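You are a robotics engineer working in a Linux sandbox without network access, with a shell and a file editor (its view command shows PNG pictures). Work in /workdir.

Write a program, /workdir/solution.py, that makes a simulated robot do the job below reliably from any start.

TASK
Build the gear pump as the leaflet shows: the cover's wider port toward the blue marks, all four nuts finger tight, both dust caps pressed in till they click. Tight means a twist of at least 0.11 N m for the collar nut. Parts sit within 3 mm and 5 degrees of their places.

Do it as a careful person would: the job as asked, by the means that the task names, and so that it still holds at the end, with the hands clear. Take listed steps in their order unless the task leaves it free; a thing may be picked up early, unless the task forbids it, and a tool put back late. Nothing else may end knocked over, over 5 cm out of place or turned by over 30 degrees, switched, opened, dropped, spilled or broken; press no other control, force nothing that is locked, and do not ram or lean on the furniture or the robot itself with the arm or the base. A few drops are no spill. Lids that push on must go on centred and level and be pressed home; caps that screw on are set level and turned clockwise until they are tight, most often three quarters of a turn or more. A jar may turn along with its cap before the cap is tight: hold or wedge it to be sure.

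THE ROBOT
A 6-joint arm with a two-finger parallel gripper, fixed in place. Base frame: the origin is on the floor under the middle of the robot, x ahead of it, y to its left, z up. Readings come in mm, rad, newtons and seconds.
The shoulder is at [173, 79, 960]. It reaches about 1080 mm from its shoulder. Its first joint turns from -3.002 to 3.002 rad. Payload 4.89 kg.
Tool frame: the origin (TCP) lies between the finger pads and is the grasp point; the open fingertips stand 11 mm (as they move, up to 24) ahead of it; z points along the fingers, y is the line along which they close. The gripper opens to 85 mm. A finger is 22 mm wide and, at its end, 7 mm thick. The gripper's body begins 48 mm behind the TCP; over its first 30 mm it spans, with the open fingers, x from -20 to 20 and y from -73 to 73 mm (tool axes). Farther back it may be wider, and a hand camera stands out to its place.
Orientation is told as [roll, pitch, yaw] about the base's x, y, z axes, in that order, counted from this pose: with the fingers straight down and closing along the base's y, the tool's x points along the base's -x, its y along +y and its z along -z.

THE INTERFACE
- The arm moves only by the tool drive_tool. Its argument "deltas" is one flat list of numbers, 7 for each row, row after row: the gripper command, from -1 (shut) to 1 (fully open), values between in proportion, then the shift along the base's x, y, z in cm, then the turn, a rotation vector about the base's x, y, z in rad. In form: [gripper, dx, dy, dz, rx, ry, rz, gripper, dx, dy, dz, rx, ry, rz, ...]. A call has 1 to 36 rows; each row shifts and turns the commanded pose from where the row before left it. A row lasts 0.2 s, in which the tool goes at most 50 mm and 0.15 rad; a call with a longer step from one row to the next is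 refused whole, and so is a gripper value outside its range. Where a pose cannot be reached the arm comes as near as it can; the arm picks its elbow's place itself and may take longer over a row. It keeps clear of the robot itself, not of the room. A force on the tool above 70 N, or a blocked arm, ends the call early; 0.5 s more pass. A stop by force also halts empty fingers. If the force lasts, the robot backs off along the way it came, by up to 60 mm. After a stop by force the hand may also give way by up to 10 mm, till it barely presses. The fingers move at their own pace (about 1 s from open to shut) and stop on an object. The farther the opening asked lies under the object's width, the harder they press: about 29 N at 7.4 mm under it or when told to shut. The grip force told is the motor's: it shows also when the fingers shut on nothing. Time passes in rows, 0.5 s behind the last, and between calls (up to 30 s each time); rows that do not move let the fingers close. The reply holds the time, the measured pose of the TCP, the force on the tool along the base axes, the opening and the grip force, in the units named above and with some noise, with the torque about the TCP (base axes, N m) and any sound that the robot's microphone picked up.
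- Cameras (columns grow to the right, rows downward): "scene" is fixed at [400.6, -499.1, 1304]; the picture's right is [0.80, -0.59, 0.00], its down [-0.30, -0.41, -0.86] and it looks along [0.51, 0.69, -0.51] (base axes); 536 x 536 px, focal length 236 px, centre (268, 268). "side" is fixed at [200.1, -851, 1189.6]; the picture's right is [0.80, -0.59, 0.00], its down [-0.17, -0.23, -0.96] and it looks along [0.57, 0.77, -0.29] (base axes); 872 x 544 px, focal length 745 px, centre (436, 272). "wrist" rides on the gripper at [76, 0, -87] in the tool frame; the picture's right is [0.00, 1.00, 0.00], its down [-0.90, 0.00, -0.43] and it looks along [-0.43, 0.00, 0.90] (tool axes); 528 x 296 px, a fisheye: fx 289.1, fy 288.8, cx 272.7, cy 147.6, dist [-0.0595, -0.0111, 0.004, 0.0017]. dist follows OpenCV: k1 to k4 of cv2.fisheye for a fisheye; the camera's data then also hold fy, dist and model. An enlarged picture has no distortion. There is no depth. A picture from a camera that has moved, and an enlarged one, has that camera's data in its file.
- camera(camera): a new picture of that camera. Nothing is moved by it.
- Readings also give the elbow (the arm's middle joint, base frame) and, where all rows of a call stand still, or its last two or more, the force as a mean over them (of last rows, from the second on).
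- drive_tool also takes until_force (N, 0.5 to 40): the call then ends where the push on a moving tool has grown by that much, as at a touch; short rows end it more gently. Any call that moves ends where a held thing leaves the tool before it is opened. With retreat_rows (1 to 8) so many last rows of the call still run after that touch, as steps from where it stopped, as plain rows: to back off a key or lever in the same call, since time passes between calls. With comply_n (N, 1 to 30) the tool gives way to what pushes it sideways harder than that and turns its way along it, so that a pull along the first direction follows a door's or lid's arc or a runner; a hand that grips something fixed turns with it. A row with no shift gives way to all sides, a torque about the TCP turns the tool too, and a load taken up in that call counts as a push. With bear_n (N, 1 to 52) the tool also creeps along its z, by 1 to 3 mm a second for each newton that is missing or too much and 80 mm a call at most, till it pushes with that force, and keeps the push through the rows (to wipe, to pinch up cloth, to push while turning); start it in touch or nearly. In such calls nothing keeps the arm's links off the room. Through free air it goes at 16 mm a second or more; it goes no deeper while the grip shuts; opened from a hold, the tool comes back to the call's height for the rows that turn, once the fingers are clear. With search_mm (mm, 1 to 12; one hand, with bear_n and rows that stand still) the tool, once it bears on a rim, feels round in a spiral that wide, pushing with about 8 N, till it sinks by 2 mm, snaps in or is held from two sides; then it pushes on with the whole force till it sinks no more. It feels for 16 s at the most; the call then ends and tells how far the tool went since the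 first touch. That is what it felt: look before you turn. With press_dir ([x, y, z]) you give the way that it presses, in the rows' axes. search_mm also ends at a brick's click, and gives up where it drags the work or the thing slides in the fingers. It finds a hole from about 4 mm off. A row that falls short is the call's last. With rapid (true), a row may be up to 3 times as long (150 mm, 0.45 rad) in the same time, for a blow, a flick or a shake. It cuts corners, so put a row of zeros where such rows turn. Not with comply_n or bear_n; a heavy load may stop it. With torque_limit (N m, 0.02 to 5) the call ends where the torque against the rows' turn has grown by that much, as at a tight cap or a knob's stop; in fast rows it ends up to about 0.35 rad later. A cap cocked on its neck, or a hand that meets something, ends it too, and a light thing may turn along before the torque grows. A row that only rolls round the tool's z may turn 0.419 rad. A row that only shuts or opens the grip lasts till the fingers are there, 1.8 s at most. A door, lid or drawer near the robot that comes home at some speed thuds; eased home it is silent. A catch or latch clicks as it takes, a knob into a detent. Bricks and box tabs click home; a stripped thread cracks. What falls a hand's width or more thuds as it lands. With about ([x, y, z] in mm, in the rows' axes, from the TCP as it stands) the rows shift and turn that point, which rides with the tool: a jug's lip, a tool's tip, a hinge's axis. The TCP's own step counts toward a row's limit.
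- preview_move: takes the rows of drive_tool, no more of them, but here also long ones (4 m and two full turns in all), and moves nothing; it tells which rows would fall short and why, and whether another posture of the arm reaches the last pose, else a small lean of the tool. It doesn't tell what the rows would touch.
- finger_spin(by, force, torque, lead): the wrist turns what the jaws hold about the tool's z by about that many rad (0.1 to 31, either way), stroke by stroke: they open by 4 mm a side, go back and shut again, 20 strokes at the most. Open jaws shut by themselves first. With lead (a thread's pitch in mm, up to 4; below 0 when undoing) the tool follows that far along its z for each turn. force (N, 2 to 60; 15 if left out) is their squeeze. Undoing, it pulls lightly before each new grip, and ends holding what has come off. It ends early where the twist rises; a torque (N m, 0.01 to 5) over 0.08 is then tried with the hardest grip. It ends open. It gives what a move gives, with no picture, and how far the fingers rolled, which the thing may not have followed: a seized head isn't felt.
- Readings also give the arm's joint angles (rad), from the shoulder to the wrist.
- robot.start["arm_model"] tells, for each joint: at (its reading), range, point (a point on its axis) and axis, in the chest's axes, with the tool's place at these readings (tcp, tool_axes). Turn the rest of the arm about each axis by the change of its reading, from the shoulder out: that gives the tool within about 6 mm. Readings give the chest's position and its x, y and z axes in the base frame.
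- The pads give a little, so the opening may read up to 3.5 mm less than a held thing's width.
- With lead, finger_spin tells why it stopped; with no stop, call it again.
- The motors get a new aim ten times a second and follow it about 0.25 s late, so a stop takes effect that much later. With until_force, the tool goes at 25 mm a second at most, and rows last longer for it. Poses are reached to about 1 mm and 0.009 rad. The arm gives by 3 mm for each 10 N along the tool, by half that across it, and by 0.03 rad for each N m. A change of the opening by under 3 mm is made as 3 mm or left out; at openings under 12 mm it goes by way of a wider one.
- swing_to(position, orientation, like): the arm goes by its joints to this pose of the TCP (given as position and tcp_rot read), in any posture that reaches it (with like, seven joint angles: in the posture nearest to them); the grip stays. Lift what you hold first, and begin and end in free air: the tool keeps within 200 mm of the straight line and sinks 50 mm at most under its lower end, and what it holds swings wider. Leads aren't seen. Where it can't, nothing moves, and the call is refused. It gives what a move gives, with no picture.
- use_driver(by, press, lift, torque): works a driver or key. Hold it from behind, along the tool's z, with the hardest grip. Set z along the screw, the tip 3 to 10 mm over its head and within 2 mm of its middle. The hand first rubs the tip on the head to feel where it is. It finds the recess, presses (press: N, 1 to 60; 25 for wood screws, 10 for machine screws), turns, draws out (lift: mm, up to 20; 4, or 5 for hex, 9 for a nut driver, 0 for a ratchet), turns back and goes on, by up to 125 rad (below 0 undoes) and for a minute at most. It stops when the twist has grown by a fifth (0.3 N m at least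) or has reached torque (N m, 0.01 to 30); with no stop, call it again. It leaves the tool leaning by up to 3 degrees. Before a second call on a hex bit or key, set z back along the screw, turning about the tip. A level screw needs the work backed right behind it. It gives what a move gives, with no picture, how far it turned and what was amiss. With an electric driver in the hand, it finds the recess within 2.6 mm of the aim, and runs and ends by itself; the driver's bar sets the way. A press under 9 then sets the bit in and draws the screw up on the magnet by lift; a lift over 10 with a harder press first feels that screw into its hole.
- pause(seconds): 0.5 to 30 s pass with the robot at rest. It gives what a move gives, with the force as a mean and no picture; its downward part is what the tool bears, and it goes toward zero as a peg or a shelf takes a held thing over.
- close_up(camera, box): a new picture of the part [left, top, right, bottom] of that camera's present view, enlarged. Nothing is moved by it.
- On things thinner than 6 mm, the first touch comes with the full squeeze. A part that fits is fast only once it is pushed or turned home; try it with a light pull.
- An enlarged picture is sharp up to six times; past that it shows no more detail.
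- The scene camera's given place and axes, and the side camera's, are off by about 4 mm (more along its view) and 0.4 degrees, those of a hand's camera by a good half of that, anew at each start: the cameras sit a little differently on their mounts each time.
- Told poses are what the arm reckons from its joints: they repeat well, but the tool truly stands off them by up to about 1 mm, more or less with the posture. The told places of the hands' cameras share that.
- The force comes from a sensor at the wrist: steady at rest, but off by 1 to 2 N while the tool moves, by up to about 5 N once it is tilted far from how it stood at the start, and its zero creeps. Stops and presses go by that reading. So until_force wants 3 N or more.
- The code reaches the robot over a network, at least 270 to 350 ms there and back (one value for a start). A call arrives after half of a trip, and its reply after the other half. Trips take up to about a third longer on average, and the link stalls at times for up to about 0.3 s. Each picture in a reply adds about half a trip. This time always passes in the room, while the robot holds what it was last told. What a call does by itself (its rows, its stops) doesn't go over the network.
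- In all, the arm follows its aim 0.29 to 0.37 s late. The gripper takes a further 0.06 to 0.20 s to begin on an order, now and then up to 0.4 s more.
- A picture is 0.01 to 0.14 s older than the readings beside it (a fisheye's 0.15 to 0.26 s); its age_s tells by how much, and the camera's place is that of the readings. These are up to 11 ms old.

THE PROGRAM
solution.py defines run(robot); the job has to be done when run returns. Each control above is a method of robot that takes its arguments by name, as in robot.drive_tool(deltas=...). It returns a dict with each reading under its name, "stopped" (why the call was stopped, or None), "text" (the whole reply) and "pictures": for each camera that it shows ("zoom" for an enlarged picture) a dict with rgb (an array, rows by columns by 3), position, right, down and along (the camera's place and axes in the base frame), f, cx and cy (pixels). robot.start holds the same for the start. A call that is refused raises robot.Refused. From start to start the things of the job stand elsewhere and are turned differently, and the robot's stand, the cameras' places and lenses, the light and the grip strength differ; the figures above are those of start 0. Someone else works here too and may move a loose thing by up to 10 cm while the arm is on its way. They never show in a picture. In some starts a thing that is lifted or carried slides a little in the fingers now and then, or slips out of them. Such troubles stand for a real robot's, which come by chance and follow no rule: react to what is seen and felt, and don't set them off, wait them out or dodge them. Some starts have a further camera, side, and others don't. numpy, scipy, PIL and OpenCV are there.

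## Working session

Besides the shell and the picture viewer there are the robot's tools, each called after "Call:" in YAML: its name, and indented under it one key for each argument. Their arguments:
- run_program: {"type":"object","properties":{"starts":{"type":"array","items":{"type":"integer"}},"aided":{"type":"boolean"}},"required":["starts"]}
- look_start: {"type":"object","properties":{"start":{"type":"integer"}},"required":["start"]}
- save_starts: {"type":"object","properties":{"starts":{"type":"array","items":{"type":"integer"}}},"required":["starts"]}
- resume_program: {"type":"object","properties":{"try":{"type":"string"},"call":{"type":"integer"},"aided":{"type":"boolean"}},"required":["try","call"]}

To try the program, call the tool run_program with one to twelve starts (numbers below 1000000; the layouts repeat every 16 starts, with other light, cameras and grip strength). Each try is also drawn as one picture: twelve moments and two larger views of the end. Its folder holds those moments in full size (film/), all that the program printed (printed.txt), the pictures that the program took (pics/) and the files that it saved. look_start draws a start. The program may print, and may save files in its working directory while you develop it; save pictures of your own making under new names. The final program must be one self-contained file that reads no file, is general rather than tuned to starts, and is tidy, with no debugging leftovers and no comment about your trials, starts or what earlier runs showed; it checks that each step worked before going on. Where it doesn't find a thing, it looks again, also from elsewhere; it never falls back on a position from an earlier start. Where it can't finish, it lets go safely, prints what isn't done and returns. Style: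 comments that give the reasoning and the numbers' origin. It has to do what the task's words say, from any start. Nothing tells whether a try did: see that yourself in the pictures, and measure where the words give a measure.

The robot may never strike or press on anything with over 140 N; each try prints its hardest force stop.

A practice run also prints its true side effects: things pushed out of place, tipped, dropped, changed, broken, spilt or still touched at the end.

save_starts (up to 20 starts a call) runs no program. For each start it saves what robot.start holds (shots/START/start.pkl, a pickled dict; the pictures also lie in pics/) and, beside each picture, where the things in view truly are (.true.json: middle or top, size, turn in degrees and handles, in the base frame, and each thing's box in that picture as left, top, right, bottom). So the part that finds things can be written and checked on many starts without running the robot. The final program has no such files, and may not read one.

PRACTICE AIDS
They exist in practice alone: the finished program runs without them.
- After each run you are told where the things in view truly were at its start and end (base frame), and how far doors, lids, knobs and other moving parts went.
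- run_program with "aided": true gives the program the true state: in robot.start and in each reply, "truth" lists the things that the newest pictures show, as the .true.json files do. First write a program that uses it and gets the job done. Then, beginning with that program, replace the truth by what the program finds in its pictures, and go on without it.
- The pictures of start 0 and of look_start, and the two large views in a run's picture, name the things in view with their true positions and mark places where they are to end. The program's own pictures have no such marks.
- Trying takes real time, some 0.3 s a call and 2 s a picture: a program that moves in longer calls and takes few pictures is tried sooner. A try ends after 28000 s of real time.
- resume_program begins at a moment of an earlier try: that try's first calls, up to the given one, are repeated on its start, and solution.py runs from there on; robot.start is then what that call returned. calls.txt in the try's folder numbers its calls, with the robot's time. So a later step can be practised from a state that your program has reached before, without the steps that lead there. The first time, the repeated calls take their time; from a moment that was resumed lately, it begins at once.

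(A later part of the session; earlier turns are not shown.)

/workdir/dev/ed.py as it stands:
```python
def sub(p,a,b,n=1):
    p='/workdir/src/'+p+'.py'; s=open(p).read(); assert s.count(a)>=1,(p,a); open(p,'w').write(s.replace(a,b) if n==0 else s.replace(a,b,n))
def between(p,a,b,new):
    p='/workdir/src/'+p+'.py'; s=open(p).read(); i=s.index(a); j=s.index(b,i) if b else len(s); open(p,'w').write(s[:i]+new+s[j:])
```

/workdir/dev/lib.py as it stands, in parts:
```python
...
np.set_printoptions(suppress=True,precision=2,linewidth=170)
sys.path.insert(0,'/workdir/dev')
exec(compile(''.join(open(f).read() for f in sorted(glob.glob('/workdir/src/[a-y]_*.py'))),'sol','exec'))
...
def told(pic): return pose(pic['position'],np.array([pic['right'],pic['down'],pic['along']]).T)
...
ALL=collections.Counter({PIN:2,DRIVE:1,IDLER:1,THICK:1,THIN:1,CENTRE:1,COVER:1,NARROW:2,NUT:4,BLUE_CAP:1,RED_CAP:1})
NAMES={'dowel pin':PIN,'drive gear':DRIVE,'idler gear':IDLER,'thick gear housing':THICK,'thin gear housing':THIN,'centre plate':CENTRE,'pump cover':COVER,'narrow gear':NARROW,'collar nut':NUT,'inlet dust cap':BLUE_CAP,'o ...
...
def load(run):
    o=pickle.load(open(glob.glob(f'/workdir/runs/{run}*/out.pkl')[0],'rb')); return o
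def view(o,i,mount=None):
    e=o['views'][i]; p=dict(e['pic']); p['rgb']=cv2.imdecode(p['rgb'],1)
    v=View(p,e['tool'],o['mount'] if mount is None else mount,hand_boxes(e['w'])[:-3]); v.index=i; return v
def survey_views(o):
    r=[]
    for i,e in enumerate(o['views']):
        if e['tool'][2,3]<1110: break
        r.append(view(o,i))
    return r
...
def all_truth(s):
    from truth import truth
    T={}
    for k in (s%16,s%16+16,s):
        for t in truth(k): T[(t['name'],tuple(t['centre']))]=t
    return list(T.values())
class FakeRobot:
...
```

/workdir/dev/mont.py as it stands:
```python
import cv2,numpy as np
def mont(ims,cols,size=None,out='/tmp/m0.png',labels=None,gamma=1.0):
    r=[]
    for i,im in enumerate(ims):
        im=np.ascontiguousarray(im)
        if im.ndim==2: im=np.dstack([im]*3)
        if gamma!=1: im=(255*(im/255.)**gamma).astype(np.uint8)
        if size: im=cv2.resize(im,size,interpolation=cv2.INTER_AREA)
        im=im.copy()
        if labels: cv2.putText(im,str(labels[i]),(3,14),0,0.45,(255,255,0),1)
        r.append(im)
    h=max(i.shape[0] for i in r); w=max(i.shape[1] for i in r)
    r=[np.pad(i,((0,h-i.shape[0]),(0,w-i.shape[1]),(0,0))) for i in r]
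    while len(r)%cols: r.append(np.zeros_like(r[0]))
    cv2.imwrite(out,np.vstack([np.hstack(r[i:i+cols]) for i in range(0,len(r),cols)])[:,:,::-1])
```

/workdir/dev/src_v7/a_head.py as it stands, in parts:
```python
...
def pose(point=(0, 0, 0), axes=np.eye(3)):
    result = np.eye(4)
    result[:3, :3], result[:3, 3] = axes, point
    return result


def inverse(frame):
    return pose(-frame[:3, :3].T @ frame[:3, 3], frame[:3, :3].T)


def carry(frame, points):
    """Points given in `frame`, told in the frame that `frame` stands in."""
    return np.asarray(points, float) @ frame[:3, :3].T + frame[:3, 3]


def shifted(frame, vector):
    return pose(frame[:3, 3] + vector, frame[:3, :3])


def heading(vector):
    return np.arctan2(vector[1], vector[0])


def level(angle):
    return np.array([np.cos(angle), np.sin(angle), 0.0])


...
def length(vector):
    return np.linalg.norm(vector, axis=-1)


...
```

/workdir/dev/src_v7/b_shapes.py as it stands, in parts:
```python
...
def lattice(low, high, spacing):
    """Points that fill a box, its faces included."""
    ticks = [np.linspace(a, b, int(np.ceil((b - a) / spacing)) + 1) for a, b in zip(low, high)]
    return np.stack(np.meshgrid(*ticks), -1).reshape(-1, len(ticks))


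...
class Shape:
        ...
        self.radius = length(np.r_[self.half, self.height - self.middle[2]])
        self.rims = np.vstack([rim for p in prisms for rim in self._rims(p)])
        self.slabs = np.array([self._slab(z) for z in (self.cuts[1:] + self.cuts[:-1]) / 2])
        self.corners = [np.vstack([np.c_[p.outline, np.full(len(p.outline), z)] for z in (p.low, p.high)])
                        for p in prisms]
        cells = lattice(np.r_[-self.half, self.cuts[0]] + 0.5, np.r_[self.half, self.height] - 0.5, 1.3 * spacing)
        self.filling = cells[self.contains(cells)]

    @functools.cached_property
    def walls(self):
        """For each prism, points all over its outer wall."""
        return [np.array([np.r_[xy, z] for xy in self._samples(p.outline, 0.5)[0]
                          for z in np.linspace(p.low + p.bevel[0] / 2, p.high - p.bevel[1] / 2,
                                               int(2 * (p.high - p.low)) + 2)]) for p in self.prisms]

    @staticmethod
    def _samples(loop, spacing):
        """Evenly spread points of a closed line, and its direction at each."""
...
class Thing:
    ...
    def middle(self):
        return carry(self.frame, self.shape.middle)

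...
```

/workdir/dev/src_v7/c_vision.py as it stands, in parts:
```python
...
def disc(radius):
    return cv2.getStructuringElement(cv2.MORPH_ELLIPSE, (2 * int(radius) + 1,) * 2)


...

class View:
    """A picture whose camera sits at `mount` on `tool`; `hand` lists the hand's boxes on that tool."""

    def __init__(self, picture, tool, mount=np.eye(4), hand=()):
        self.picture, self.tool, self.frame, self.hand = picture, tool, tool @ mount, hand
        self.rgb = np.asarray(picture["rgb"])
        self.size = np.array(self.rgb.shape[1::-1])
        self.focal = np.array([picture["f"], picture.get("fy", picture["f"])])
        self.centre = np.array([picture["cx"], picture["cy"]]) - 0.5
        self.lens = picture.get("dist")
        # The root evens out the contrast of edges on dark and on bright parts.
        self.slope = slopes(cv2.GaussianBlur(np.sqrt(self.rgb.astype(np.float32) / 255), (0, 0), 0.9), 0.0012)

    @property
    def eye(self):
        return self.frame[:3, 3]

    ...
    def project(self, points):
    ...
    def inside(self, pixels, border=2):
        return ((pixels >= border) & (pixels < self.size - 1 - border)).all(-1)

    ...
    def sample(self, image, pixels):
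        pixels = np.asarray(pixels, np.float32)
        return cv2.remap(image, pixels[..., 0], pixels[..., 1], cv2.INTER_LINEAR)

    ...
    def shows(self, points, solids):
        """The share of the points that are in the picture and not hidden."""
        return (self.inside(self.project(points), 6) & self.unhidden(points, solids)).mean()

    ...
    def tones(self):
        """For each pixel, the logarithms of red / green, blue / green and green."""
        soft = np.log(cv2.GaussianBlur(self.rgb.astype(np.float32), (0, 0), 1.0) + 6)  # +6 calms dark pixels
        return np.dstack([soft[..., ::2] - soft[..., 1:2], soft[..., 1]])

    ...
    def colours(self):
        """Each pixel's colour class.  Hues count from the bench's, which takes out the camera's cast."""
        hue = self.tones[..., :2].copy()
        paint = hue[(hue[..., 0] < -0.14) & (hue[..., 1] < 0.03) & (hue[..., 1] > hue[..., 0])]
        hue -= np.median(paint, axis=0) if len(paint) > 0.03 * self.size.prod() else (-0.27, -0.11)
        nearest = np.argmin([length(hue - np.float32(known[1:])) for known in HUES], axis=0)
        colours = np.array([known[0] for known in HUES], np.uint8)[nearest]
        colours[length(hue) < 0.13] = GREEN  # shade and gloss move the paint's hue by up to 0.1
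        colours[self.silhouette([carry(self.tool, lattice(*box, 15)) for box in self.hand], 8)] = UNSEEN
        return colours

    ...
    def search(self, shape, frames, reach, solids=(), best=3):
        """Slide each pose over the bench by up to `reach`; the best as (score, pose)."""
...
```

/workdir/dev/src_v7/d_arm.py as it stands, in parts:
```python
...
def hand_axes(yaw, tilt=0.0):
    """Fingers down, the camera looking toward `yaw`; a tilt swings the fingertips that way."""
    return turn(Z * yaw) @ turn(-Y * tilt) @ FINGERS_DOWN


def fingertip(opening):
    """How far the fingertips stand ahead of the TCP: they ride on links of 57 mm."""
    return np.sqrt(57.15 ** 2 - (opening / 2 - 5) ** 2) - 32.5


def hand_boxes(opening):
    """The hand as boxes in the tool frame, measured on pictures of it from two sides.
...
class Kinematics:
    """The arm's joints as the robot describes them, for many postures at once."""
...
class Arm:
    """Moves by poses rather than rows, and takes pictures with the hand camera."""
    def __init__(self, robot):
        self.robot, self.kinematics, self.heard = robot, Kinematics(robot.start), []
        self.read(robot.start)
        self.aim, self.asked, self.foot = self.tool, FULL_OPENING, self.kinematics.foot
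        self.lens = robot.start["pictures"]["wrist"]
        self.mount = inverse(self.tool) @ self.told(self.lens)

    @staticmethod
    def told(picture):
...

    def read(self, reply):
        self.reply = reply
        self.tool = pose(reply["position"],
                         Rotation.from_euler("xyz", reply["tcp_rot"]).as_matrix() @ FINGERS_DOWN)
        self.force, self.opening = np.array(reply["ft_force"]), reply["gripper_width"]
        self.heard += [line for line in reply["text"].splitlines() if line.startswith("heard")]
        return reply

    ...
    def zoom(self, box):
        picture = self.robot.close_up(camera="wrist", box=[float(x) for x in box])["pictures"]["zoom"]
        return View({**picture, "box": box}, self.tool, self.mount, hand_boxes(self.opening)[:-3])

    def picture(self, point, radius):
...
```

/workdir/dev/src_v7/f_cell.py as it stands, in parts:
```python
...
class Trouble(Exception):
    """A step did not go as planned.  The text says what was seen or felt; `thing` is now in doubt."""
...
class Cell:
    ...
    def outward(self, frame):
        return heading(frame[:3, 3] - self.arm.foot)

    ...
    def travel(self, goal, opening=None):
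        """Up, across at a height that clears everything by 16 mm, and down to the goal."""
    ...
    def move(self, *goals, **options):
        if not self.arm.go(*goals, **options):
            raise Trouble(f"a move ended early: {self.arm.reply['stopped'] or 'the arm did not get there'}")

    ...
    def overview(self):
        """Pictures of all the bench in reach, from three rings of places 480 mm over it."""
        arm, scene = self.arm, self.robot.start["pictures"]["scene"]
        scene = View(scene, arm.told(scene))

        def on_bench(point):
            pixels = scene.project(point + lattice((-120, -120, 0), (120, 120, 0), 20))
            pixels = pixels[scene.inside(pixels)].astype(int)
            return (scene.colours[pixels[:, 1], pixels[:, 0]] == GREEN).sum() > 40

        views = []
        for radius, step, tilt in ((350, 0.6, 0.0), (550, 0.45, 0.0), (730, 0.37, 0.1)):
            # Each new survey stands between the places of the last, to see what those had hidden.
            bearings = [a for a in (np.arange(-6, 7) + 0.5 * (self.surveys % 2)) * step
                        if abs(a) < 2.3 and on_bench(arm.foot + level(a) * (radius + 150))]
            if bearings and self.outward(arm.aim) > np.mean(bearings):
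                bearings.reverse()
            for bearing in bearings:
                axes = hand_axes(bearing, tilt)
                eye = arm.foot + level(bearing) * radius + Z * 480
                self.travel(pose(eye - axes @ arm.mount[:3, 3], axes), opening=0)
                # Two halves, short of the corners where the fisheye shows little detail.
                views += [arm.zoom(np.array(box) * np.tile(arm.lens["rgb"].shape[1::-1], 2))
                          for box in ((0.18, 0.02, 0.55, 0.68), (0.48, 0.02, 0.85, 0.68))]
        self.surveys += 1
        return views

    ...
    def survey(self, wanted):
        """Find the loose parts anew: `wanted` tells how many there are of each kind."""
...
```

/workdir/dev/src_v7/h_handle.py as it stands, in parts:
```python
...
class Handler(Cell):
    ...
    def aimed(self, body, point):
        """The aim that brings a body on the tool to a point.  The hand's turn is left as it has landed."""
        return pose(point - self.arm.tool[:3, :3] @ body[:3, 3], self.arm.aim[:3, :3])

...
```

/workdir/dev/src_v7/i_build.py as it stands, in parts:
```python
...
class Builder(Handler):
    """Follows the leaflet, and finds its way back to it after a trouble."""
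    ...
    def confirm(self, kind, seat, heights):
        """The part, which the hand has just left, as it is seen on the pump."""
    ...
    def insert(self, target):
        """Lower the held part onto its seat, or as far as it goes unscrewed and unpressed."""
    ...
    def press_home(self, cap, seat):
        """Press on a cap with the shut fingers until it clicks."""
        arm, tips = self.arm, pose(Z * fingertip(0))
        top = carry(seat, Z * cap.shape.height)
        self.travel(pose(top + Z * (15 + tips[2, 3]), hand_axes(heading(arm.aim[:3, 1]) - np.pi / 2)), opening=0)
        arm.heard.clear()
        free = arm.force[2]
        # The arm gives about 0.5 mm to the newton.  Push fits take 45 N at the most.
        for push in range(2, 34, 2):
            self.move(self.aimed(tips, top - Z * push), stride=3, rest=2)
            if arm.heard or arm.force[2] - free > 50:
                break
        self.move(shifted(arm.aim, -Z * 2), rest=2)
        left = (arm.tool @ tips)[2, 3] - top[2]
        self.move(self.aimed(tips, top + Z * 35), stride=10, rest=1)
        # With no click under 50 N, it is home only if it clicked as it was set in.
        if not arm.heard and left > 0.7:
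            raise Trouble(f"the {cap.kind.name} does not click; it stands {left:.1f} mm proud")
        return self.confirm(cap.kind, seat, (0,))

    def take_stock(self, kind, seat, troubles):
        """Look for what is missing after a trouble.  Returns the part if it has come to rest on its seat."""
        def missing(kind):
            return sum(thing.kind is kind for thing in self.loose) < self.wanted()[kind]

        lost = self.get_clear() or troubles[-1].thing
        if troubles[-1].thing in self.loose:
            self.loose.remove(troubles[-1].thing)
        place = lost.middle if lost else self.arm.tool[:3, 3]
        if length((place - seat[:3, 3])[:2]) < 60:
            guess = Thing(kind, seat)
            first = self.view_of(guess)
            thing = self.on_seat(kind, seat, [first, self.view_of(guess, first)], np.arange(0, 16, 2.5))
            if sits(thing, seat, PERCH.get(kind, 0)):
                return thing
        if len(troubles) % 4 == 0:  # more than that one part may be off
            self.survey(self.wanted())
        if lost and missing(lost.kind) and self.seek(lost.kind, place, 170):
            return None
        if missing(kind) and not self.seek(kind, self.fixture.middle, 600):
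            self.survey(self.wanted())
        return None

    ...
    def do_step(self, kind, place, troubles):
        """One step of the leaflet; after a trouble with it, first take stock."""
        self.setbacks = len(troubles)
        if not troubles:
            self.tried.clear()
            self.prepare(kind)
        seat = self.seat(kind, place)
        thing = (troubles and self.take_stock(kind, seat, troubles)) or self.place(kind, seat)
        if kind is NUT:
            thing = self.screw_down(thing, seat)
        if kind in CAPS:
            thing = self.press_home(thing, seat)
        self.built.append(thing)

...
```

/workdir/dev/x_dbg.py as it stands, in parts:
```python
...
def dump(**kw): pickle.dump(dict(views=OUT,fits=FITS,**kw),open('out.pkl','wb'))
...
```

```bash
cd /workdir && cat > dev/t61.py <<'E'
from lib import *
import os
def paint_of(hue):
    green=hue.sum(1); p=np.median(hue[green<np.quantile(green,0.2)],axis=0)
    for _ in range(4): p=np.median(hue[length(hue-p)<0.1],axis=0)
    return p
for d in sorted(glob.glob('/workdir/runs/02[3-7]*/out.pkl')+glob.glob('/workdir/runs/030*/out.pkl')):
    o=pickle.load(open(d,'rb'))
    if len(o['views'])<40: continue
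    st=o['start']['pictures']; w=View(st['wrist'],told(st['wrist']))
    p0=paint_of(w.tones[::3,::3,:2].reshape(-1,2))
    ps=[]
    for i in range(0,len(o['views']),9):
        hue=view(o,i).tones[::5,::5,:2].reshape(-1,2)
        paint=hue[(hue[:,0]<-0.14)&(hue[:,1]<0.03)&(hue[:,1]>hue[:,0])]
        if len(paint)>0.2*len(hue): ps.append(np.median(paint,axis=0))
    ps=np.array(ps); s=View(st['scene'],told(st['scene']))
    foot=Kinematics(o['start']).foot
    P=foot+lattice((0,-1000,0),(1000,1000,0),20); px=s.project(P); px=px[s.inside(px)].astype(int)
    print(d.split('/')[-2],'start',p0,'views',np.median(ps,0),'spread',np.abs(ps-np.median(ps,0)).max(0),'diff',p0-np.median(ps,0),'scene',paint_of(s.tones[px[:,1],px[:,0],:2]),paint_of(s.tones[::3,::3,:2].reshape(-1,2)))
E
python3 dev/t61.py
```

```text
023_start83 start [-0.24 -0.09] views [-0.25 -0.1 ] spread [0.03 0.02] diff [0.   0.01] scene [-0.22 -0.12] [-0.22 -0.12]
023_start84 start [-0.23 -0.07] views [-0.26 -0.11] spread [0.03 0.02] diff [0.03 0.04] scene [-0.24 -0.06] [-0.24 -0.06]
023_start85 start [-0.26 -0.04] views [-0.26 -0.05] spread [0.07 0.03] diff [0.01 0.01] scene [-0.26 -0.06] [-0.27 -0.06]
023_start87 start [-0.19 -0.09] views [-0.23 -0.11] spread [0.03 0.02] diff [0.04 0.02] scene [-0.25 -0.08] [-0.25 -0.08]
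025_start103 start [-0.19 -0.09] views [-0.23 -0.12] spread [0.03 0.02] diff [0.04 0.03] scene [-0.22 -0.1 ] [-0.22 -0.1 ]
025_start89 start [-0.26 -0.07] views [-0.27 -0.08] spread [0.02 0.01] diff [0. 0.] scene [-0.23 -0.08] [-0.23 -0.08]
025_start91 start [-0.21 -0.07] views [-0.23 -0.09] spread [0.02 0.02] diff [0.02 0.03] scene [-0.27 -0.06] [-0.26 -0.06]
025_start92 start [-0.22 -0.1 ] views [-0.21 -0.1 ] spread [0.01 0.02] diff [-0.  0.] scene [-0.24 -0.1 ] [-0.23 -0.09]
025_start93 start [-0.23 -0.11] views [-0.23 -0.13] spread [0.02 0.02] diff [-0.    0.02] scene [-0.25 -0.08] [-0.25 -0.08]
025_start95 start [-0.21 -0.13] views [-0.21 -0.14] spread [0.01 0.02] diff [-0.    0.01] scene [-0.17 -0.14] [-0.17 -0.14]
026_start105 start [-0.2  -0.11] views [-0.22 -0.13] spread [0.04 0.02] diff [0.02 0.02] scene [-0.22 -0.1 ] [-0.21 -0.09]
026_start106 start [-0.24 -0.06] views [-0.25 -0.08] spread [0.03 0.02] diff [0.01 0.02] scene [-0.19 -0.07] [0.02 0.  ]
026_start108 start [-0.24 -0.1 ] views [-0.24 -0.12] spread [0.01 0.01] diff [0.01 0.02] scene [-0.24 -0.12] [-0.25 -0.12]
026_start119 start [-0.21 -0.11] views [-0.22 -0.12] spread [0.02 0.01] diff [0.01 0.01] scene [-0.24 -0.07] [-0.24 -0.07]
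026_start96 start [-0.26 -0.08] views [-0.27 -0.09] spread [0.01 0.02] diff [0.01 0.01] scene [-0.24 -0.1 ] [-0.23 -0.09]
026_start98 start [-0.17 -0.14] views [-0.19 -0.16] spread [0.03 0.02] diff [0.02 0.02] scene [-0.18 -0.13] [-0.18 -0.13]
027_start100 start [-0.25 -0.09] views [-0.26 -0.1 ] spread [0.05 0.04] diff [0.01 0.01] scene [-0.22 -0.09] [-0.03 -0.01]
027_start101 start [-0.26 -0.14] views [-0.27 -0.16] spread [0.02 0.02] diff [0.01 0.02] scene [-0.25 -0.11] [-0.25 -0.12]
027_start102 start [-0.25 -0.07] views [-0.26 -0.1 ] spread [0.02 0.03] diff [0.01 0.03] scene [-0.28 -0.05] [-0.27 -0.04]
027_start114 start [-0.22 -0.07] views [-0.24 -0.09] spread [0.02 0.02] diff [0.02 0.02] scene [-0.22 -0.1 ] [-0.22 -0.1 ]
027_start97 start [-0.22 -0.11] views [-0.23 -0.12] spread [0.03 0.03] diff [0.01 0.01] scene [-0.23 -0.09] [-0.23 -0.09]
027_start99 start [-0.26 -0.12] views [-0.26 -0.12] spread [0.02 0.02] diff [0. 0.] scene [-0.21 -0.08] [-0.02  0.  ]
030_start107 start [-0.17 -0.15] views [-0.19 -0.17] spread [0.01 0.02] diff [0.02 0.02] scene [-0.25 -0.1 ] [-0.25 -0.1 ]
030_start109 start [-0.2  -0.16] views [-0.19 -0.17] spread [0.02 0.02] diff [-0.    0.01] scene [-0.21 -0.14] [-0.21 -0.14]
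030_start112 start [-0.2  -0.15] views [-0.2  -0.16] spread [0.03 0.02] diff [-0.    0.01] scene [-0.23 -0.18] [-0.23 -0.19]
030_start113 start [-0.25 -0.06] views [-0.26 -0.07] spread [0.03 0.03] diff [0.   0.01] scene [-0.25 -0.06] [-0.25 -0.06]
030_start116 start [-0.2 -0.1] views [-0.23 -0.13] spread [0.01 0.02] diff [0.02 0.03] scene [-0.24 -0.11] [-0.24 -0.11]
030_start117 start [-0.18 -0.13] views [-0.21 -0.16] spread [0.05 0.03] diff [0.03 0.03] scene [-0.26 -0.08] [-0.25 -0.07]
```

```bash
cd /workdir && cat > /tmp/e.py <<'E'
import sys; sys.path.insert(0,'/workdir/dev')
from ed import *
sub('c_vision','''class View:
    """A picture whose camera sits at `mount` on `tool`; `hand` lists the hand's boxes on that tool."""

    def __init__(self, picture, tool, mount=np.eye(4), hand=()):
        self.picture, self.tool, self.frame, self.hand = picture, tool, tool @ mount, hand
''','''class View:
    """A picture whose camera sits at `mount` on `tool`; `hand` lists the hand's boxes on that tool.

    `paint` is the hue in which that camera shows the bench.
    """

    def __init__(self, picture, tool, mount=np.eye(4), hand=(), paint=None):
        self.picture, self.tool, self.frame, self.hand, self.paint = picture, tool, tool @ mount, hand, paint
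''')
between('c_vision','''    @functools.cached_property
    def colours(self):''','''        nearest = np.argmin(''','''    def paint_hue(self, foot):
        """The bench's hue in a wide picture: the greenest that much of the space before the arm shows."""
        pixels = self.project(foot + lattice((0, -1000, 0), (1000, 1000, 0), 15))
        hues = self.sample(self.tones, pixels[None, self.inside(pixels)])[0, :, :2]
        paint = np.median(hues[hues.sum(axis=1) < np.quantile(hues.sum(axis=1), 0.2)], axis=0)
        for _ in range(4):  # from the edge of that cluster to its middle
            paint = np.median(hues[length(hues - paint) < 0.1], axis=0)
        return paint

    @functools.cached_property
    def colours(self):
        """Each pixel's colour class.  Hues count from the bench's, which takes out the camera's cast."""
        hue = self.tones[..., :2] - self.paint
        bench = hue[length(hue) < 0.12]
        if len(bench) > 0.03 * self.size.prod():  # the light differs a little from place to place
            hue -= np.median(bench, axis=0)
''')
sub('d_arm','''        self.robot, self.kinematics, self.heard = robot, Kinematics(robot.start), []
''','''        self.robot, self.kinematics = robot, Kinematics(robot.start)
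        self.clicked = False  # whether a push fit was heard to snap in, and not to pop out again
''')
sub('d_arm','''        self.mount = inverse(self.tool) @ self.told(self.lens)
''','''        self.mount = inverse(self.tool) @ self.told(self.lens)
        self.paint = View(self.lens, self.tool, self.mount).paint_hue(self.foot)
''')
sub('d_arm','''    def read(self, reply):
        self.reply = reply
''','''    def listen(self, reply):
        heard = " ".join(line for line in reply.get("text", "").splitlines() if line.startswith("heard"))
        self.clicked = (self.clicked or "snap" in heard) and "pop" not in heard
        return reply

    def read(self, reply):
        self.reply = self.listen(reply)
''')
sub('d_arm','''        self.heard += [line for line in reply["text"].splitlines() if line.startswith("heard")]
''','')
sub('d_arm','''        picture = self.robot.close_up(camera="wrist", box=[float(x) for x in box])["pictures"]["zoom"]
        return View({**picture, "box": box}, self.tool, self.mount, hand_boxes(self.opening)[:-3])
''','''        picture = self.listen(self.robot.close_up(camera="wrist", box=[float(x) for x in box]))["pictures"]["zoom"]
        return View({**picture, "box": box}, self.tool, self.mount, hand_boxes(self.opening)[:-3], self.paint)
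''')
sub('f_cell','''        scene = View(scene, arm.told(scene))

        def on_bench(point):
            pixels = scene.project(point + lattice((-120, -120, 0), (120, 120, 0), 20))
''','''        scene = View(scene, arm.told(scene))
        scene.paint = scene.paint_hue(arm.foot)

        def on_bench(point):
            pixels = scene.project(point + lattice((-120, -120, 0), (120, 120, 0), 20))
''')
sub('f_cell','''            # Each new survey stands between the places of the last, to see what those had hidden.
            bearings = [a for a in (np.arange(-6, 7) + 0.5 * (self.surveys % 2)) * step
                        if abs(a) < 2.3 and on_bench(arm.foot + level(a) * (radius + 150))]
            if bearings and self.outward(arm.aim) > np.mean(bearings):
''','''            # Each new survey stands between the places of the last, to see what those had hidden.
            # It always looks ahead, and to the sides as far as the scene camera shows the bench.
            bearings = [a for a in (np.arange(-6, 7) + 0.5 * (self.surveys % 2)) * step
                        if abs(a) < 0.7 or abs(a) < 2.3 and on_bench(arm.foot + level(a) * (radius + 150))]
            if self.outward(arm.aim) > np.mean(bearings):
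''')
between('i_build','''        """Press on a cap with the shut fingers until it clicks."""''','''    def take_stock(''','''        """Press on a cap with the shut fingers until it clicks, as it may have done while it was set in."""
        arm, tips = self.arm, pose(Z * fingertip(0))
        top = carry(seat, Z * cap.shape.height)
        self.travel(pose(top + Z * (15 + tips[2, 3]), hand_axes(heading(arm.aim[:3, 1]) - np.pi / 2)), opening=0)
        free = arm.force[2]
        # The arm gives about 0.5 mm to the newton.  Push fits take 45 N at the most.
        for push in range(2, 36, 2):
            self.move(self.aimed(tips, top - Z * push), stride=3, rest=2)
            if arm.clicked or arm.force[2] - free > 52:
                break
        self.move(shifted(arm.aim, -Z * 2), rest=2)
        left = (arm.tool @ tips)[2, 3] - top[2]
        self.move(self.aimed(tips, top + Z * 35), stride=10, rest=1)
        # Should the click have gone unheard, the fingers' height tells: it drops a cap by 1 mm.
        if not arm.clicked and left > 0.3:
            raise Trouble(f"the {cap.kind.name} does not click; it stands {left:.1f} mm proud")
        return self.confirm(cap.kind, seat, (0, 1))

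''')
sub('i_build','''            self.tried.clear()
''','''            self.tried, self.arm.clicked = [], False
''')
E
python3 /tmp/e.py && sed -i 's/v=View(p,e\[.tool.\],o\[.mount.\] if mount is None else mount,hand_boxes(e\[.w.\])\[:-3\]); v.index=i; return v/v=View(p,e["tool"],o["mount"] if mount is None else mount,hand_boxes(e["w"])[:-3],paint(o)); v.index=i; return v/' dev/lib.py && cat >> dev/lib.py <<'E'
def paint(o):
    if 'paint' not in o: o['paint']=Arm(FakeRobot(o)).paint
    return o['paint']
E
grep -n "paint(o)" dev/lib.py; cat dev/t44.py; python3 - <<'E'
import glob,re
# finger height before / after the click, against the modelled top of the cap
for f in sorted(glob.glob('/workdir/runs/02[5-7]*/trace.txt')+glob.glob('/workdir/runs/030*/trace.txt')):
    L=open(f).read().split('\n'); out=[]
    for i,l in enumerate(L):
        if 'heard: snap' in l and 'w 0.0' in l:
            z=lambda s:float(re.search(r'p \[([^\]]*)\]',s).group(1).split()[2]); F=lambda s:float(re.search(r'F \[([^\]]*)\]',s).group(1).split()[2])
            out.append('%.1f>%.1f (%.0fN)'%(z(L[i-1]),z(L[i+1]),F(L[i-1])))
    print(f.split('/')[-2],out)
E
```

```text
23:    v=View(p,e["tool"],o["mount"] if mount is None else mount,hand_boxes(e["w"])[:-3],paint(o)); v.index=i; return v
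73:def paint(o):
from lib import *
import os
# replay the first survey (with calibration pictures) offline
for run in sys.argv[1:]:
    o=load(run); s=int(run.split('start')[1]); c=Builder(FakeRobot(o)); m0=c.arm.mount
    n=len(survey_views(o)); n=n//4 if s==89 else n
    n=min(n,len([1 for i in range(n) if o['views'][i]['pic']['rgb'] is not None]))
    vs=[view(o,i,m0) for i in range(n)]
    c.overview=lambda: vs; it=iter(range(n,n+7)); c.travel=lambda *a,**k:None
    c.arm.picture=lambda *a: view(o,next(it),m0)
    if s==89:
        S=Survey(vs,c.grid); S.find({FIXTURE:1},count=1); c.fixture=S.things[0]
    t0=time.time()
    try: c.survey(ALL)
    except Exception as e: print(run,'EXC',repr(e)); continue
    T=all_truth(s)
    def err(t): return min([length(np.array(x['centre'])-t.middle) for x in T if NAMES[x['name']] is t.kind],default=0)
    have=collections.Counter(t.kind for t in c.loose if err(t)<8)
    print(run,'t %.0f'%(time.time()-t0),'fixture %.2f'%heading(c.fixture.frame[:3,0]),'missing',[k.name for k in ALL-have],'false',[(t.kind.name,t.rest,t.middle.round(),round(t.support,2)) for t in c.loose if err(t)>=8],flush=True)
025_start103 []
025_start89 []
025_start91 ['889.4>888.3 (16N)', '889.1>888.2 (16N)']
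025_start92 []
025_start93 ['889.6>888.5 (21N)', '889.7>888.4 (21N)']
025_start95 ['890.1>888.9 (19N)', '890.0>888.8 (20N)']
026_start105 ['889.2>887.9 (25N)', '888.9>888.0 (17N)']
026_start106 ['889.6>888.7 (22N)', '889.5>888.5 (14N)']
026_start108 ['890.1>889.4 (22N)', '890.1>889.1 (18N)']
026_start119 ['889.5>888.6 (23N)', '889.5>888.4 (22N)']
026_start96 ['889.5>888.6 (21N)', '889.3>888.5 (12N)']
026_start98 []
027_start100 ['889.9>889.0 (20N)', '890.1>888.9 (9N)']
027_start101 ['889.6>888.9 (21N)', '889.7>888.6 (24N)']
027_start102 ['889.4>888.3 (27N)', '889.7>888.9 (12N)']
027_start104 []
027_start110 []
027_start114 ['890.3>889.6 (22N)', '890.2>889.5 (18N)']
027_start97 ['889.8>888.8 (23N)', '889.6>888.6 (18N)']
027_start99 ['889.4>888.7 (21N)', '889.6>888.7 (12N)']
030_start107 ['890.1>889.2 (20N)']
030_start109 ['889.4>888.6 (14N)', '889.3>888.4 (23N)']
030_start111 []
030_start112 ['889.8>888.9 (20N)']
030_start113 ['889.9>888.9 (15N)']
030_start115 []
030_start116 ['890.2>889.3 (23N)', '890.2>889.3 (16N)']
030_start117 ['889.0>888.1 (12N)', '888.7>887.6 (24N)']
```

```bash
cd /workdir && cat > /tmp/e.py <<'E'
import sys; sys.path.insert(0,'/workdir/dev')
from ed import *
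sub('i_build','''        # Should the click have gone unheard, the fingers' height tells: it drops a cap by 1 mm.
''','''        # Should the click have gone unheard, a cap that stands no higher than its seat after that push is home.
''')
E
python3 /tmp/e.py; cat > dev/t62.py <<'E'
from lib import *
# offline first survey under a made-up cast / exposure / grain / blur: t62.py RUN gr gg gb grain blur
run=sys.argv[1]; gain=np.array(list(map(float,sys.argv[2:5]))); grain,blur=map(float,sys.argv[5:7])
o=load(run); s=int(run.split('start')[1]); rng=np.random.default_rng(1)
def spoil(rgb,k=1.0):
    x=rgb.astype(np.float32)*gain
    if blur: x=cv2.GaussianBlur(x,(0,0),blur*k)
    return np.clip(x+rng.normal(0,grain+1e-9,x.shape),0,255).astype(np.uint8)
o['start']['pictures']['wrist']['rgb']=spoil(np.asarray(o['start']['pictures']['wrist']['rgb']))
c=Builder(FakeRobot(o)); m0=c.arm.mount
def V(i):
    e=o['views'][i]; p=dict(e['pic']); p['rgb']=spoil(cv2.imdecode(p['rgb'],1))
    return View(p,e['tool'],m0,hand_boxes(e['w'])[:-3],c.arm.paint)
n=len(survey_views(o)); vs=[V(i) for i in range(n)]
c.overview=lambda: vs; it=iter(range(n,n+7)); c.travel=lambda *a,**k:None
c.arm.picture=lambda *a: V(next(it))
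try: c.survey(ALL)
except Exception as e: print(run,'EXC',repr(e)); sys.exit()
T=all_truth(s)
def err(t): return min([length(np.array(x['centre'])-t.middle) for x in T if NAMES[x['name']] is t.kind],default=0)
have=collections.Counter(t.kind for t in c.loose if err(t)<8)
print(sys.argv[1:],'paint',c.arm.paint,'missing',[k.name for k in ALL-have],'false',[(t.kind.name,t.rest,t.middle.round(),round(t.support,2)) for t in c.loose if err(t)>=8],flush=True)
E
(for r in 030_start109 030_start116 030_start117; do python3 dev/t62.py $r 1 1 1 0 0; python3 dev/t62.py $r 1.12 0.92 0.84 0 0; done) & (for r in 030_start112 030_start113 030_start107; do python3 dev/t62.py $r 1 1 1 0 0; python3 dev/t62.py $r 0.85 1.0 1.15 0 0; done); wait
python3 - <<'E'
import sys; sys.path.insert(0,'/workdir/dev')
from lib import *
o=load('030_start115'); c=Builder(FakeRobot(o)); L=[]
c.travel=lambda t,**k:L.append(t[:3,3].round()); c.arm.zoom=lambda b:None
c.overview(); print(len(L),np.array(L).tolist())
E
```

```text
['030_start109', '1', '1', '1', '0', '0'] paint [-0.19 -0.15] missing [] false []
['030_start112', '1', '1', '1', '0', '0'] paint [-0.2  -0.15] missing [] false []
['030_start109', '1.12', '0.92', '0.84', '0', '0'] paint [-0.01 -0.24] missing [] false []
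['030_start112', '0.85', '1.0', '1.15', '0', '0'] paint [-0.35 -0.02] missing [] false []
['030_start116', '1', '1', '1', '0', '0'] paint [-0.2  -0.09] missing [] false []
['030_start113', '1', '1', '1', '0', '0'] paint [-0.25 -0.06] missing [] false []
['030_start116', '1.12', '0.92', '0.84', '0', '0'] paint [-0.01 -0.18] missing [] false []
['030_start113', '0.85', '1.0', '1.15', '0', '0'] paint [-0.4   0.08] missing [] false []
['030_start117', '1', '1', '1', '0', '0'] paint [-0.17 -0.13] missing [] false []
['030_start107', '1', '1', '1', '0', '0'] paint [-0.16 -0.15] missing [] false []
['030_start117', '1.12', '0.92', '0.84', '0', '0'] paint [ 0.02 -0.21] missing [] false []
['030_start107', '0.85', '1.0', '1.15', '0', '0'] paint [-0.32 -0.01] missing [] false []
14 [[215.0, 397.0, 1133.0], [412.0, 240.0, 1133.0], [486.0, -0.0, 1133.0], [412.0, -241.0, 1133.0], [197.0, 611.0, 1133.0], [449.0, 490.0, 1133.0], [624.0, 272.0, 1133.0], [686.0, -0.0, 1133.0], [624.0, -273.0, 1133.0], [134.0, 811.0, 1141.0], [422.0, 729.0, 1141.0], [819.0, 294.0, 1141.0], [874.0, -0.0, 1141.0], [819.0, -295.0, 1141.0]]
```

Call:
save_starts:
  starts: [2000,2001,2002,2003,2004,2005,2006,2007,2008,2009,2010,2011,2012,2013,2014,2015,2016,2017,2018,2019]

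```text
shots/2000: start.pkl, pics/000_scene.true.json, pics/000_wrist.true.json, pics/000_side.true.json
shots/2001: start.pkl, pics/000_scene.true.json, pics/000_wrist.true.json, pics/000_side.true.json
shots/2002: start.pkl, pics/000_scene.true.json, pics/000_wrist.true.json, pics/000_side.true.json
shots/2003: start.pkl, pics/000_scene.true.json, pics/000_wrist.true.json, pics/000_side.true.json
shots/2004: start.pkl, pics/000_scene.true.json, pics/000_wrist.true.json, pics/000_side.true.json
shots/2005: start.pkl, pics/000_scene.true.json, pics/000_wrist.true.json, pics/000_side.true.json
shots/2006: start.pkl, pics/000_scene.true.json, pics/000_wrist.true.json, pics/000_side.true.json
shots/2007: start.pkl, pics/000_scene.true.json, pics/000_wrist.true.json, pics/000_side.true.json
shots/2008: start.pkl, pics/000_scene.true.json, pics/000_wrist.true.json, pics/000_side.true.json
shots/2009: start.pkl, pics/000_scene.true.json, pics/000_wrist.true.json, pics/000_side.true.json
shots/2010: start.pkl, pics/000_scene.true.json, pics/000_wrist.true.json, pics/000_side.true.json
shots/2011: start.pkl, pics/000_scene.true.json, pics/000_wrist.true.json, pics/000_side.true.json
shots/2012: start.pkl, pics/000_scene.true.json, pics/000_wrist.true.json, pics/000_side.true.json
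shots/2013: start.pkl, pics/000_scene.true.json, pics/000_wrist.true.json, pics/000_side.true.json
shots/2014: start.pkl, pics/000_scene.true.json, pics/000_wrist.true.json, pics/000_side.true.json
shots/2015: start.pkl, pics/000_scene.true.json, pics/000_wrist.true.json, pics/000_side.true.json
shots/2016: start.pkl, pics/000_scene.true.json, pics/000_wrist.true.json, pics/000_side.true.json
shots/2017: start.pkl, pics/000_scene.true.json, pics/000_wrist.true.json, pics/000_side.true.json
shots/2018: start.pkl, pics/000_scene.true.json, pics/000_wrist.true.json, pics/000_side.true.json
shots/2019: start.pkl, pics/000_scene.true.json, pics/000_wrist.true.json, pics/000_side.true.json
```

Call:
save_starts:
  starts: [2020,2021,2022,2023,2024,2025,2026,2027,2028,2029,2030,2031,2032,2033,2034,2035,2036,2037,2038,2039]

```text
shots/2020: start.pkl, pics/000_scene.true.json, pics/000_wrist.true.json, pics/000_side.true.json
shots/2021: start.pkl, pics/000_scene.true.json, pics/000_wrist.true.json, pics/000_side.true.json
shots/2022: start.pkl, pics/000_scene.true.json, pics/000_wrist.true.json, pics/000_side.true.json
shots/2023: start.pkl, pics/000_scene.true.json, pics/000_wrist.true.json, pics/000_side.true.json
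shots/2024: start.pkl, pics/000_scene.true.json, pics/000_wrist.true.json, pics/000_side.true.json
shots/2025: start.pkl, pics/000_scene.true.json, pics/000_wrist.true.json, pics/000_side.true.json
shots/2026: start.pkl, pics/000_scene.true.json, pics/000_wrist.true.json, pics/000_side.true.json
shots/2027: start.pkl, pics/000_scene.true.json, pics/000_wrist.true.json, pics/000_side.true.json
shots/2028: start.pkl, pics/000_scene.true.json, pics/000_wrist.true.json, pics/000_side.true.json
shots/2029: start.pkl, pics/000_scene.true.json, pics/000_wrist.true.json, pics/000_side.true.json
shots/2030: start.pkl, pics/000_scene.true.json, pics/000_wrist.true.json, pics/000_side.true.json
shots/2031: start.pkl, pics/000_scene.true.json, pics/000_wrist.true.json, pics/000_side.true.json
shots/2032: start.pkl, pics/000_scene.true.json, pics/000_wrist.true.json, pics/000_side.true.json
shots/2033: start.pkl, pics/000_scene.true.json, pics/000_wrist.true.json, pics/000_side.true.json
shots/2034: start.pkl, pics/000_scene.true.json, pics/000_wrist.true.json, pics/000_side.true.json
shots/2035: start.pkl, pics/000_scene.true.json, pics/000_wrist.true.json, pics/000_side.true.json
shots/2036: start.pkl, pics/000_scene.true.json, pics/000_wrist.true.json, pics/000_side.true.json
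shots/2037: start.pkl, pics/000_scene.true.json, pics/000_wrist.true.json, pics/000_side.true.json
shots/2038: start.pkl, pics/000_scene.true.json, pics/000_wrist.true.json, pics/000_side.true.json
shots/2039: start.pkl, pics/000_scene.true.json, pics/000_wrist.true.json, pics/000_side.true.json
```

Call:
save_starts:
  starts: [2040,2041,2042,2043,2044,2045,2046,2047,2048,2049,2050,2051,2052,2053,2054,2055,2056,2057,2058,2059]

```text
shots/2040: start.pkl, pics/000_scene.true.json, pics/000_wrist.true.json, pics/000_side.true.json
shots/2041: start.pkl, pics/000_scene.true.json, pics/000_wrist.true.json, pics/000_side.true.json
shots/2042: start.pkl, pics/000_scene.true.json, pics/000_wrist.true.json, pics/000_side.true.json
shots/2043: start.pkl, pics/000_scene.true.json, pics/000_wrist.true.json, pics/000_side.true.json
shots/2044: start.pkl, pics/000_scene.true.json, pics/000_wrist.true.json, pics/000_side.true.json
shots/2045: start.pkl, pics/000_scene.true.json, pics/000_wrist.true.json, pics/000_side.true.json
shots/2046: start.pkl, pics/000_scene.true.json, pics/000_wrist.true.json, pics/000_side.true.json
shots/2047: start.pkl, pics/000_scene.true.json, pics/000_wrist.true.json, pics/000_side.true.json
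shots/2048: start.pkl, pics/000_scene.true.json, pics/000_wrist.true.json, pics/000_side.true.json
shots/2049: start.pkl, pics/000_scene.true.json, pics/000_wrist.true.json, pics/000_side.true.json
shots/2050: start.pkl, pics/000_scene.true.json, pics/000_wrist.true.json, pics/000_side.true.json
shots/2051: start.pkl, pics/000_scene.true.json, pics/000_wrist.true.json, pics/000_side.true.json
shots/2052: start.pkl, pics/000_scene.true.json, pics/000_wrist.true.json, pics/000_side.true.json
shots/2053: start.pkl, pics/000_scene.true.json, pics/000_wrist.true.json, pics/000_side.true.json
shots/2054: start.pkl, pics/000_scene.true.json, pics/000_wrist.true.json, pics/000_side.true.json
shots/2055: start.pkl, pics/000_scene.true.json, pics/000_wrist.true.json, pics/000_side.true.json
shots/2056: start.pkl, pics/000_scene.true.json, pics/000_wrist.true.json, pics/000_side.true.json
shots/2057: start.pkl, pics/000_scene.true.json, pics/000_wrist.true.json, pics/000_side.true.json
shots/2058: start.pkl, pics/000_scene.true.json, pics/000_wrist.true.json, pics/000_side.true.json
shots/2059: start.pkl, pics/000_scene.true.json, pics/000_wrist.true.json, pics/000_side.true.json
```

Call:
save_starts:
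  starts: [2060,2061,2062,2063,2064,2065,2066,2067,2068,2069,2070,2071,2072,2073,2074,2075,2076,2077,2078,2079]

```text
shots/2060: start.pkl, pics/000_scene.true.json, pics/000_wrist.true.json, pics/000_side.true.json
shots/2061: start.pkl, pics/000_scene.true.json, pics/000_wrist.true.json, pics/000_side.true.json
shots/2062: start.pkl, pics/000_scene.true.json, pics/000_wrist.true.json, pics/000_side.true.json
shots/2063: start.pkl, pics/000_scene.true.json, pics/000_wrist.true.json, pics/000_side.true.json
shots/2064: start.pkl, pics/000_scene.true.json, pics/000_wrist.true.json, pics/000_side.true.json
shots/2065: start.pkl, pics/000_scene.true.json, pics/000_wrist.true.json, pics/000_side.true.json
shots/2066: start.pkl, pics/000_scene.true.json, pics/000_wrist.true.json, pics/000_side.true.json
shots/2067: start.pkl, pics/000_scene.true.json, pics/000_wrist.true.json, pics/000_side.true.json
shots/2068: start.pkl, pics/000_scene.true.json, pics/000_wrist.true.json, pics/000_side.true.json
shots/2069: start.pkl, pics/000_scene.true.json, pics/000_wrist.true.json, pics/000_side.true.json
shots/2070: start.pkl, pics/000_scene.true.json, pics/000_wrist.true.json, pics/000_side.true.json
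shots/2071: start.pkl, pics/000_scene.true.json, pics/000_wrist.true.json, pics/000_side.true.json
shots/2072: start.pkl, pics/000_scene.true.json, pics/000_wrist.true.json, pics/000_side.true.json
shots/2073: start.pkl, pics/000_scene.true.json, pics/000_wrist.true.json, pics/000_side.true.json
shots/2074: start.pkl, pics/000_scene.true.json, pics/000_wrist.true.json, pics/000_side.true.json
shots/2075: start.pkl, pics/000_scene.true.json, pics/000_wrist.true.json, pics/000_side.true.json
shots/2076: start.pkl, pics/000_scene.true.json, pics/000_wrist.true.json, pics/000_side.true.json
shots/2077: start.pkl, pics/000_scene.true.json, pics/000_wrist.true.json, pics/000_side.true.json
shots/2078: start.pkl, pics/000_scene.true.json, pics/000_wrist.true.json, pics/000_side.true.json
shots/2079: start.pkl, pics/000_scene.true.json, pics/000_wrist.true.json, pics/000_side.true.json
```

Call:
save_starts:
  starts: [2080,2081,2082,2083,2084,2085,2086,2087,2088,2089,2090,2091,2092,2093,2094,2095,2096,2097,2098,2099]

```text
shots/2080: start.pkl, pics/000_scene.true.json, pics/000_wrist.true.json, pics/000_side.true.json
shots/2081: start.pkl, pics/000_scene.true.json, pics/000_wrist.true.json, pics/000_side.true.json
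shots/2082: start.pkl, pics/000_scene.true.json, pics/000_wrist.true.json, pics/000_side.true.json
shots/2083: start.pkl, pics/000_scene.true.json, pics/000_wrist.true.json, pics/000_side.true.json
shots/2084: start.pkl, pics/000_scene.true.json, pics/000_wrist.true.json, pics/000_side.true.json
shots/2085: start.pkl, pics/000_scene.true.json, pics/000_wrist.true.json, pics/000_side.true.json
shots/2086: start.pkl, pics/000_scene.true.json, pics/000_wrist.true.json, pics/000_side.true.json
shots/2087: start.pkl, pics/000_scene.true.json, pics/000_wrist.true.json, pics/000_side.true.json
shots/2088: start.pkl, pics/000_scene.true.json, pics/000_wrist.true.json, pics/000_side.true.json
shots/2089: start.pkl, pics/000_scene.true.json, pics/000_wrist.true.json, pics/000_side.true.json
shots/2090: start.pkl, pics/000_scene.true.json, pics/000_wrist.true.json, pics/000_side.true.json
shots/2091: start.pkl, pics/000_scene.true.json, pics/000_wrist.true.json, pics/000_side.true.json
shots/2092: start.pkl, pics/000_scene.true.json, pics/000_wrist.true.json, pics/000_side.true.json
shots/2093: start.pkl, pics/000_scene.true.json, pics/000_wrist.true.json, pics/000_side.true.json
shots/2094: start.pkl, pics/000_scene.true.json, pics/000_wrist.true.json, pics/000_side.true.json
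shots/2095: start.pkl, pics/000_scene.true.json, pics/000_wrist.true.json, pics/000_side.true.json
shots/2096: start.pkl, pics/000_scene.true.json, pics/000_wrist.true.json, pics/000_side.true.json
shots/2097: start.pkl, pics/000_scene.true.json, pics/000_wrist.true.json, pics/000_side.true.json
shots/2098: start.pkl, pics/000_scene.true.json, pics/000_wrist.true.json, pics/000_side.true.json
shots/2099: start.pkl, pics/000_scene.true.json, pics/000_wrist.true.json, pics/000_side.true.json
```

```bash
cd /workdir && cat > dev/t63.py <<'E'
from lib import *
import os
R={}
for s in range(2000,2100):
    st=pickle.load(open('/workdir/shots/%d/start.pkl'%s,'rb'))
    class F: start=st
    c=Builder(F); w=View(st['pictures']['wrist'],c.arm.tool,c.arm.mount)
    g=w.rgb.astype(np.float32)[...,1]; bench=cv2.erode((length(w.tones[...,:2]-c.arm.paint)<0.1).astype(np.uint8),disc(3))>0
    hp=g-cv2.GaussianBlur(g,(0,0),1.5); grain=np.median(np.abs(hp[bench]))*1.48
    e1=length(np.dstack([cv2.Sobel(cv2.GaussianBlur(g,(0,0),0.6),cv2.CV_32F,*o) for o in ((1,0),(0,1))])); e2=length(np.dstack([cv2.Sobel(cv2.GaussianBlur(g,(0,0),2),cv2.CV_32F,*o) for o in ((1,0),(0,1))]))
    sharp=np.quantile(e1,0.99)/np.quantile(e2,0.99)
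    L=[]; c.travel=lambda t,**k:L.append(t[:3,3].round()); c.arm.zoom=lambda b:None; c.overview()
    sc=View(st['pictures']['scene'],told(st['pictures']['scene'])).paint_hue(c.arm.foot)
    R[s]=dict(r=c.arm.paint[0],b=c.arm.paint[1],bright=np.median(g[bench]),grain=grain/np.median(g[bench])*100,sharp=sharp,sat=(w.rgb.max(-1)>250).mean(),share=bench.mean(),n=len(L),sr=sc[0],sb=sc[1])
for k in R[2000]:
    o=sorted(R,key=lambda s:R[s][k]); print(k,'median %.2f'%np.median([R[s][k] for s in R]),'low',[(s,round(float(R[s][k]),2)) for s in o[:4]],'high',[(s,round(float(R[s][k]),2)) for s in o[-4:]])
for l in range(16): print(l,[R[s]['n'] for s in R if s%16==l])
pickle.dump(R,open('/tmp/R.pkl','wb'))
E
python3 dev/t63.py
```

```text
r median -0.23 low [(2035, -0.3), (2006, -0.3), (2051, -0.3), (2019, -0.29)] high [(2058, -0.17), (2071, -0.15), (2007, -0.15), (2021, -0.13)]
b median -0.10 low [(2021, -0.18), (2095, -0.17), (2065, -0.16), (2017, -0.16)] high [(2010, -0.04), (2006, -0.04), (2051, -0.03), (2057, -0.03)]
bright median 134.50 low [(2036, 97.0), (2063, 111.0), (2021, 115.0), (2025, 115.0)] high [(2088, 161.0), (2096, 162.0), (2057, 167.0), (2097, 168.0)]
grain median 1.19 low [(2037, 0.62), (2060, 0.64), (2029, 0.65), (2069, 0.66)] high [(2086, 1.95), (2013, 1.99), (2020, 2.01), (2094, 2.08)]
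sharp median 1.98 low [(2007, 1.66), (2010, 1.67), (2096, 1.72), (2076, 1.72)] high [(2074, 2.21), (2082, 2.22), (2064, 2.26), (2019, 2.28)]
sat median 0.00 low [(2010, 0.0), (2012, 0.0), (2013, 0.0), (2016, 0.0)] high [(2080, 0.01), (2042, 0.01), (2029, 0.01), (2096, 0.01)]
share median 0.33 low [(2039, 0.07), (2087, 0.08), (2023, 0.08), (2007, 0.08)] high [(2017, 0.52), (2008, 0.54), (2063, 0.58), (2001, 0.6)]
n median 11.00 low [(2004, 10.0), (2007, 10.0), (2023, 10.0), (2039, 10.0)] high [(2019, 15.0), (2035, 15.0), (2051, 15.0), (2099, 15.0)]
sr median -0.23 low [(2085, -0.35), (2015, -0.31), (2035, -0.3), (2019, -0.3)] high [(2002, -0.16), (2023, -0.14), (2077, -0.13), (2043, -0.13)]
sb median -0.09 low [(2043, -0.16), (2023, -0.15), (2058, -0.15), (2063, -0.14)] high [(2038, -0.05), (2085, -0.05), (2039, -0.05), (2015, -0.02)]
0 [11, 11, 11, 11, 11, 11, 12]
1 [13, 13, 13, 13, 13, 13, 13]
2 [11, 11, 11, 11, 10, 10, 10]
3 [15, 15, 15, 15, 14, 14, 15]
4 [10, 11, 11, 11, 10, 11]
5 [13, 13, 13, 13, 13, 13]
6 [11, 11, 11, 11, 11, 11]
7 [10, 10, 10, 10, 11, 11]
8 [13, 13, 13, 13, 13, 13]
9 [11, 11, 11, 11, 11, 11]
10 [11, 11, 11, 11, 10, 11]
11 [11, 11, 11, 11, 11, 11]
12 [12, 13, 13, 13, 13, 12]
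13 [12, 13, 12, 13, 13, 12]
14 [11, 11, 11, 11, 11, 11]
15 [13, 13, 13, 13, 13, 13]
```

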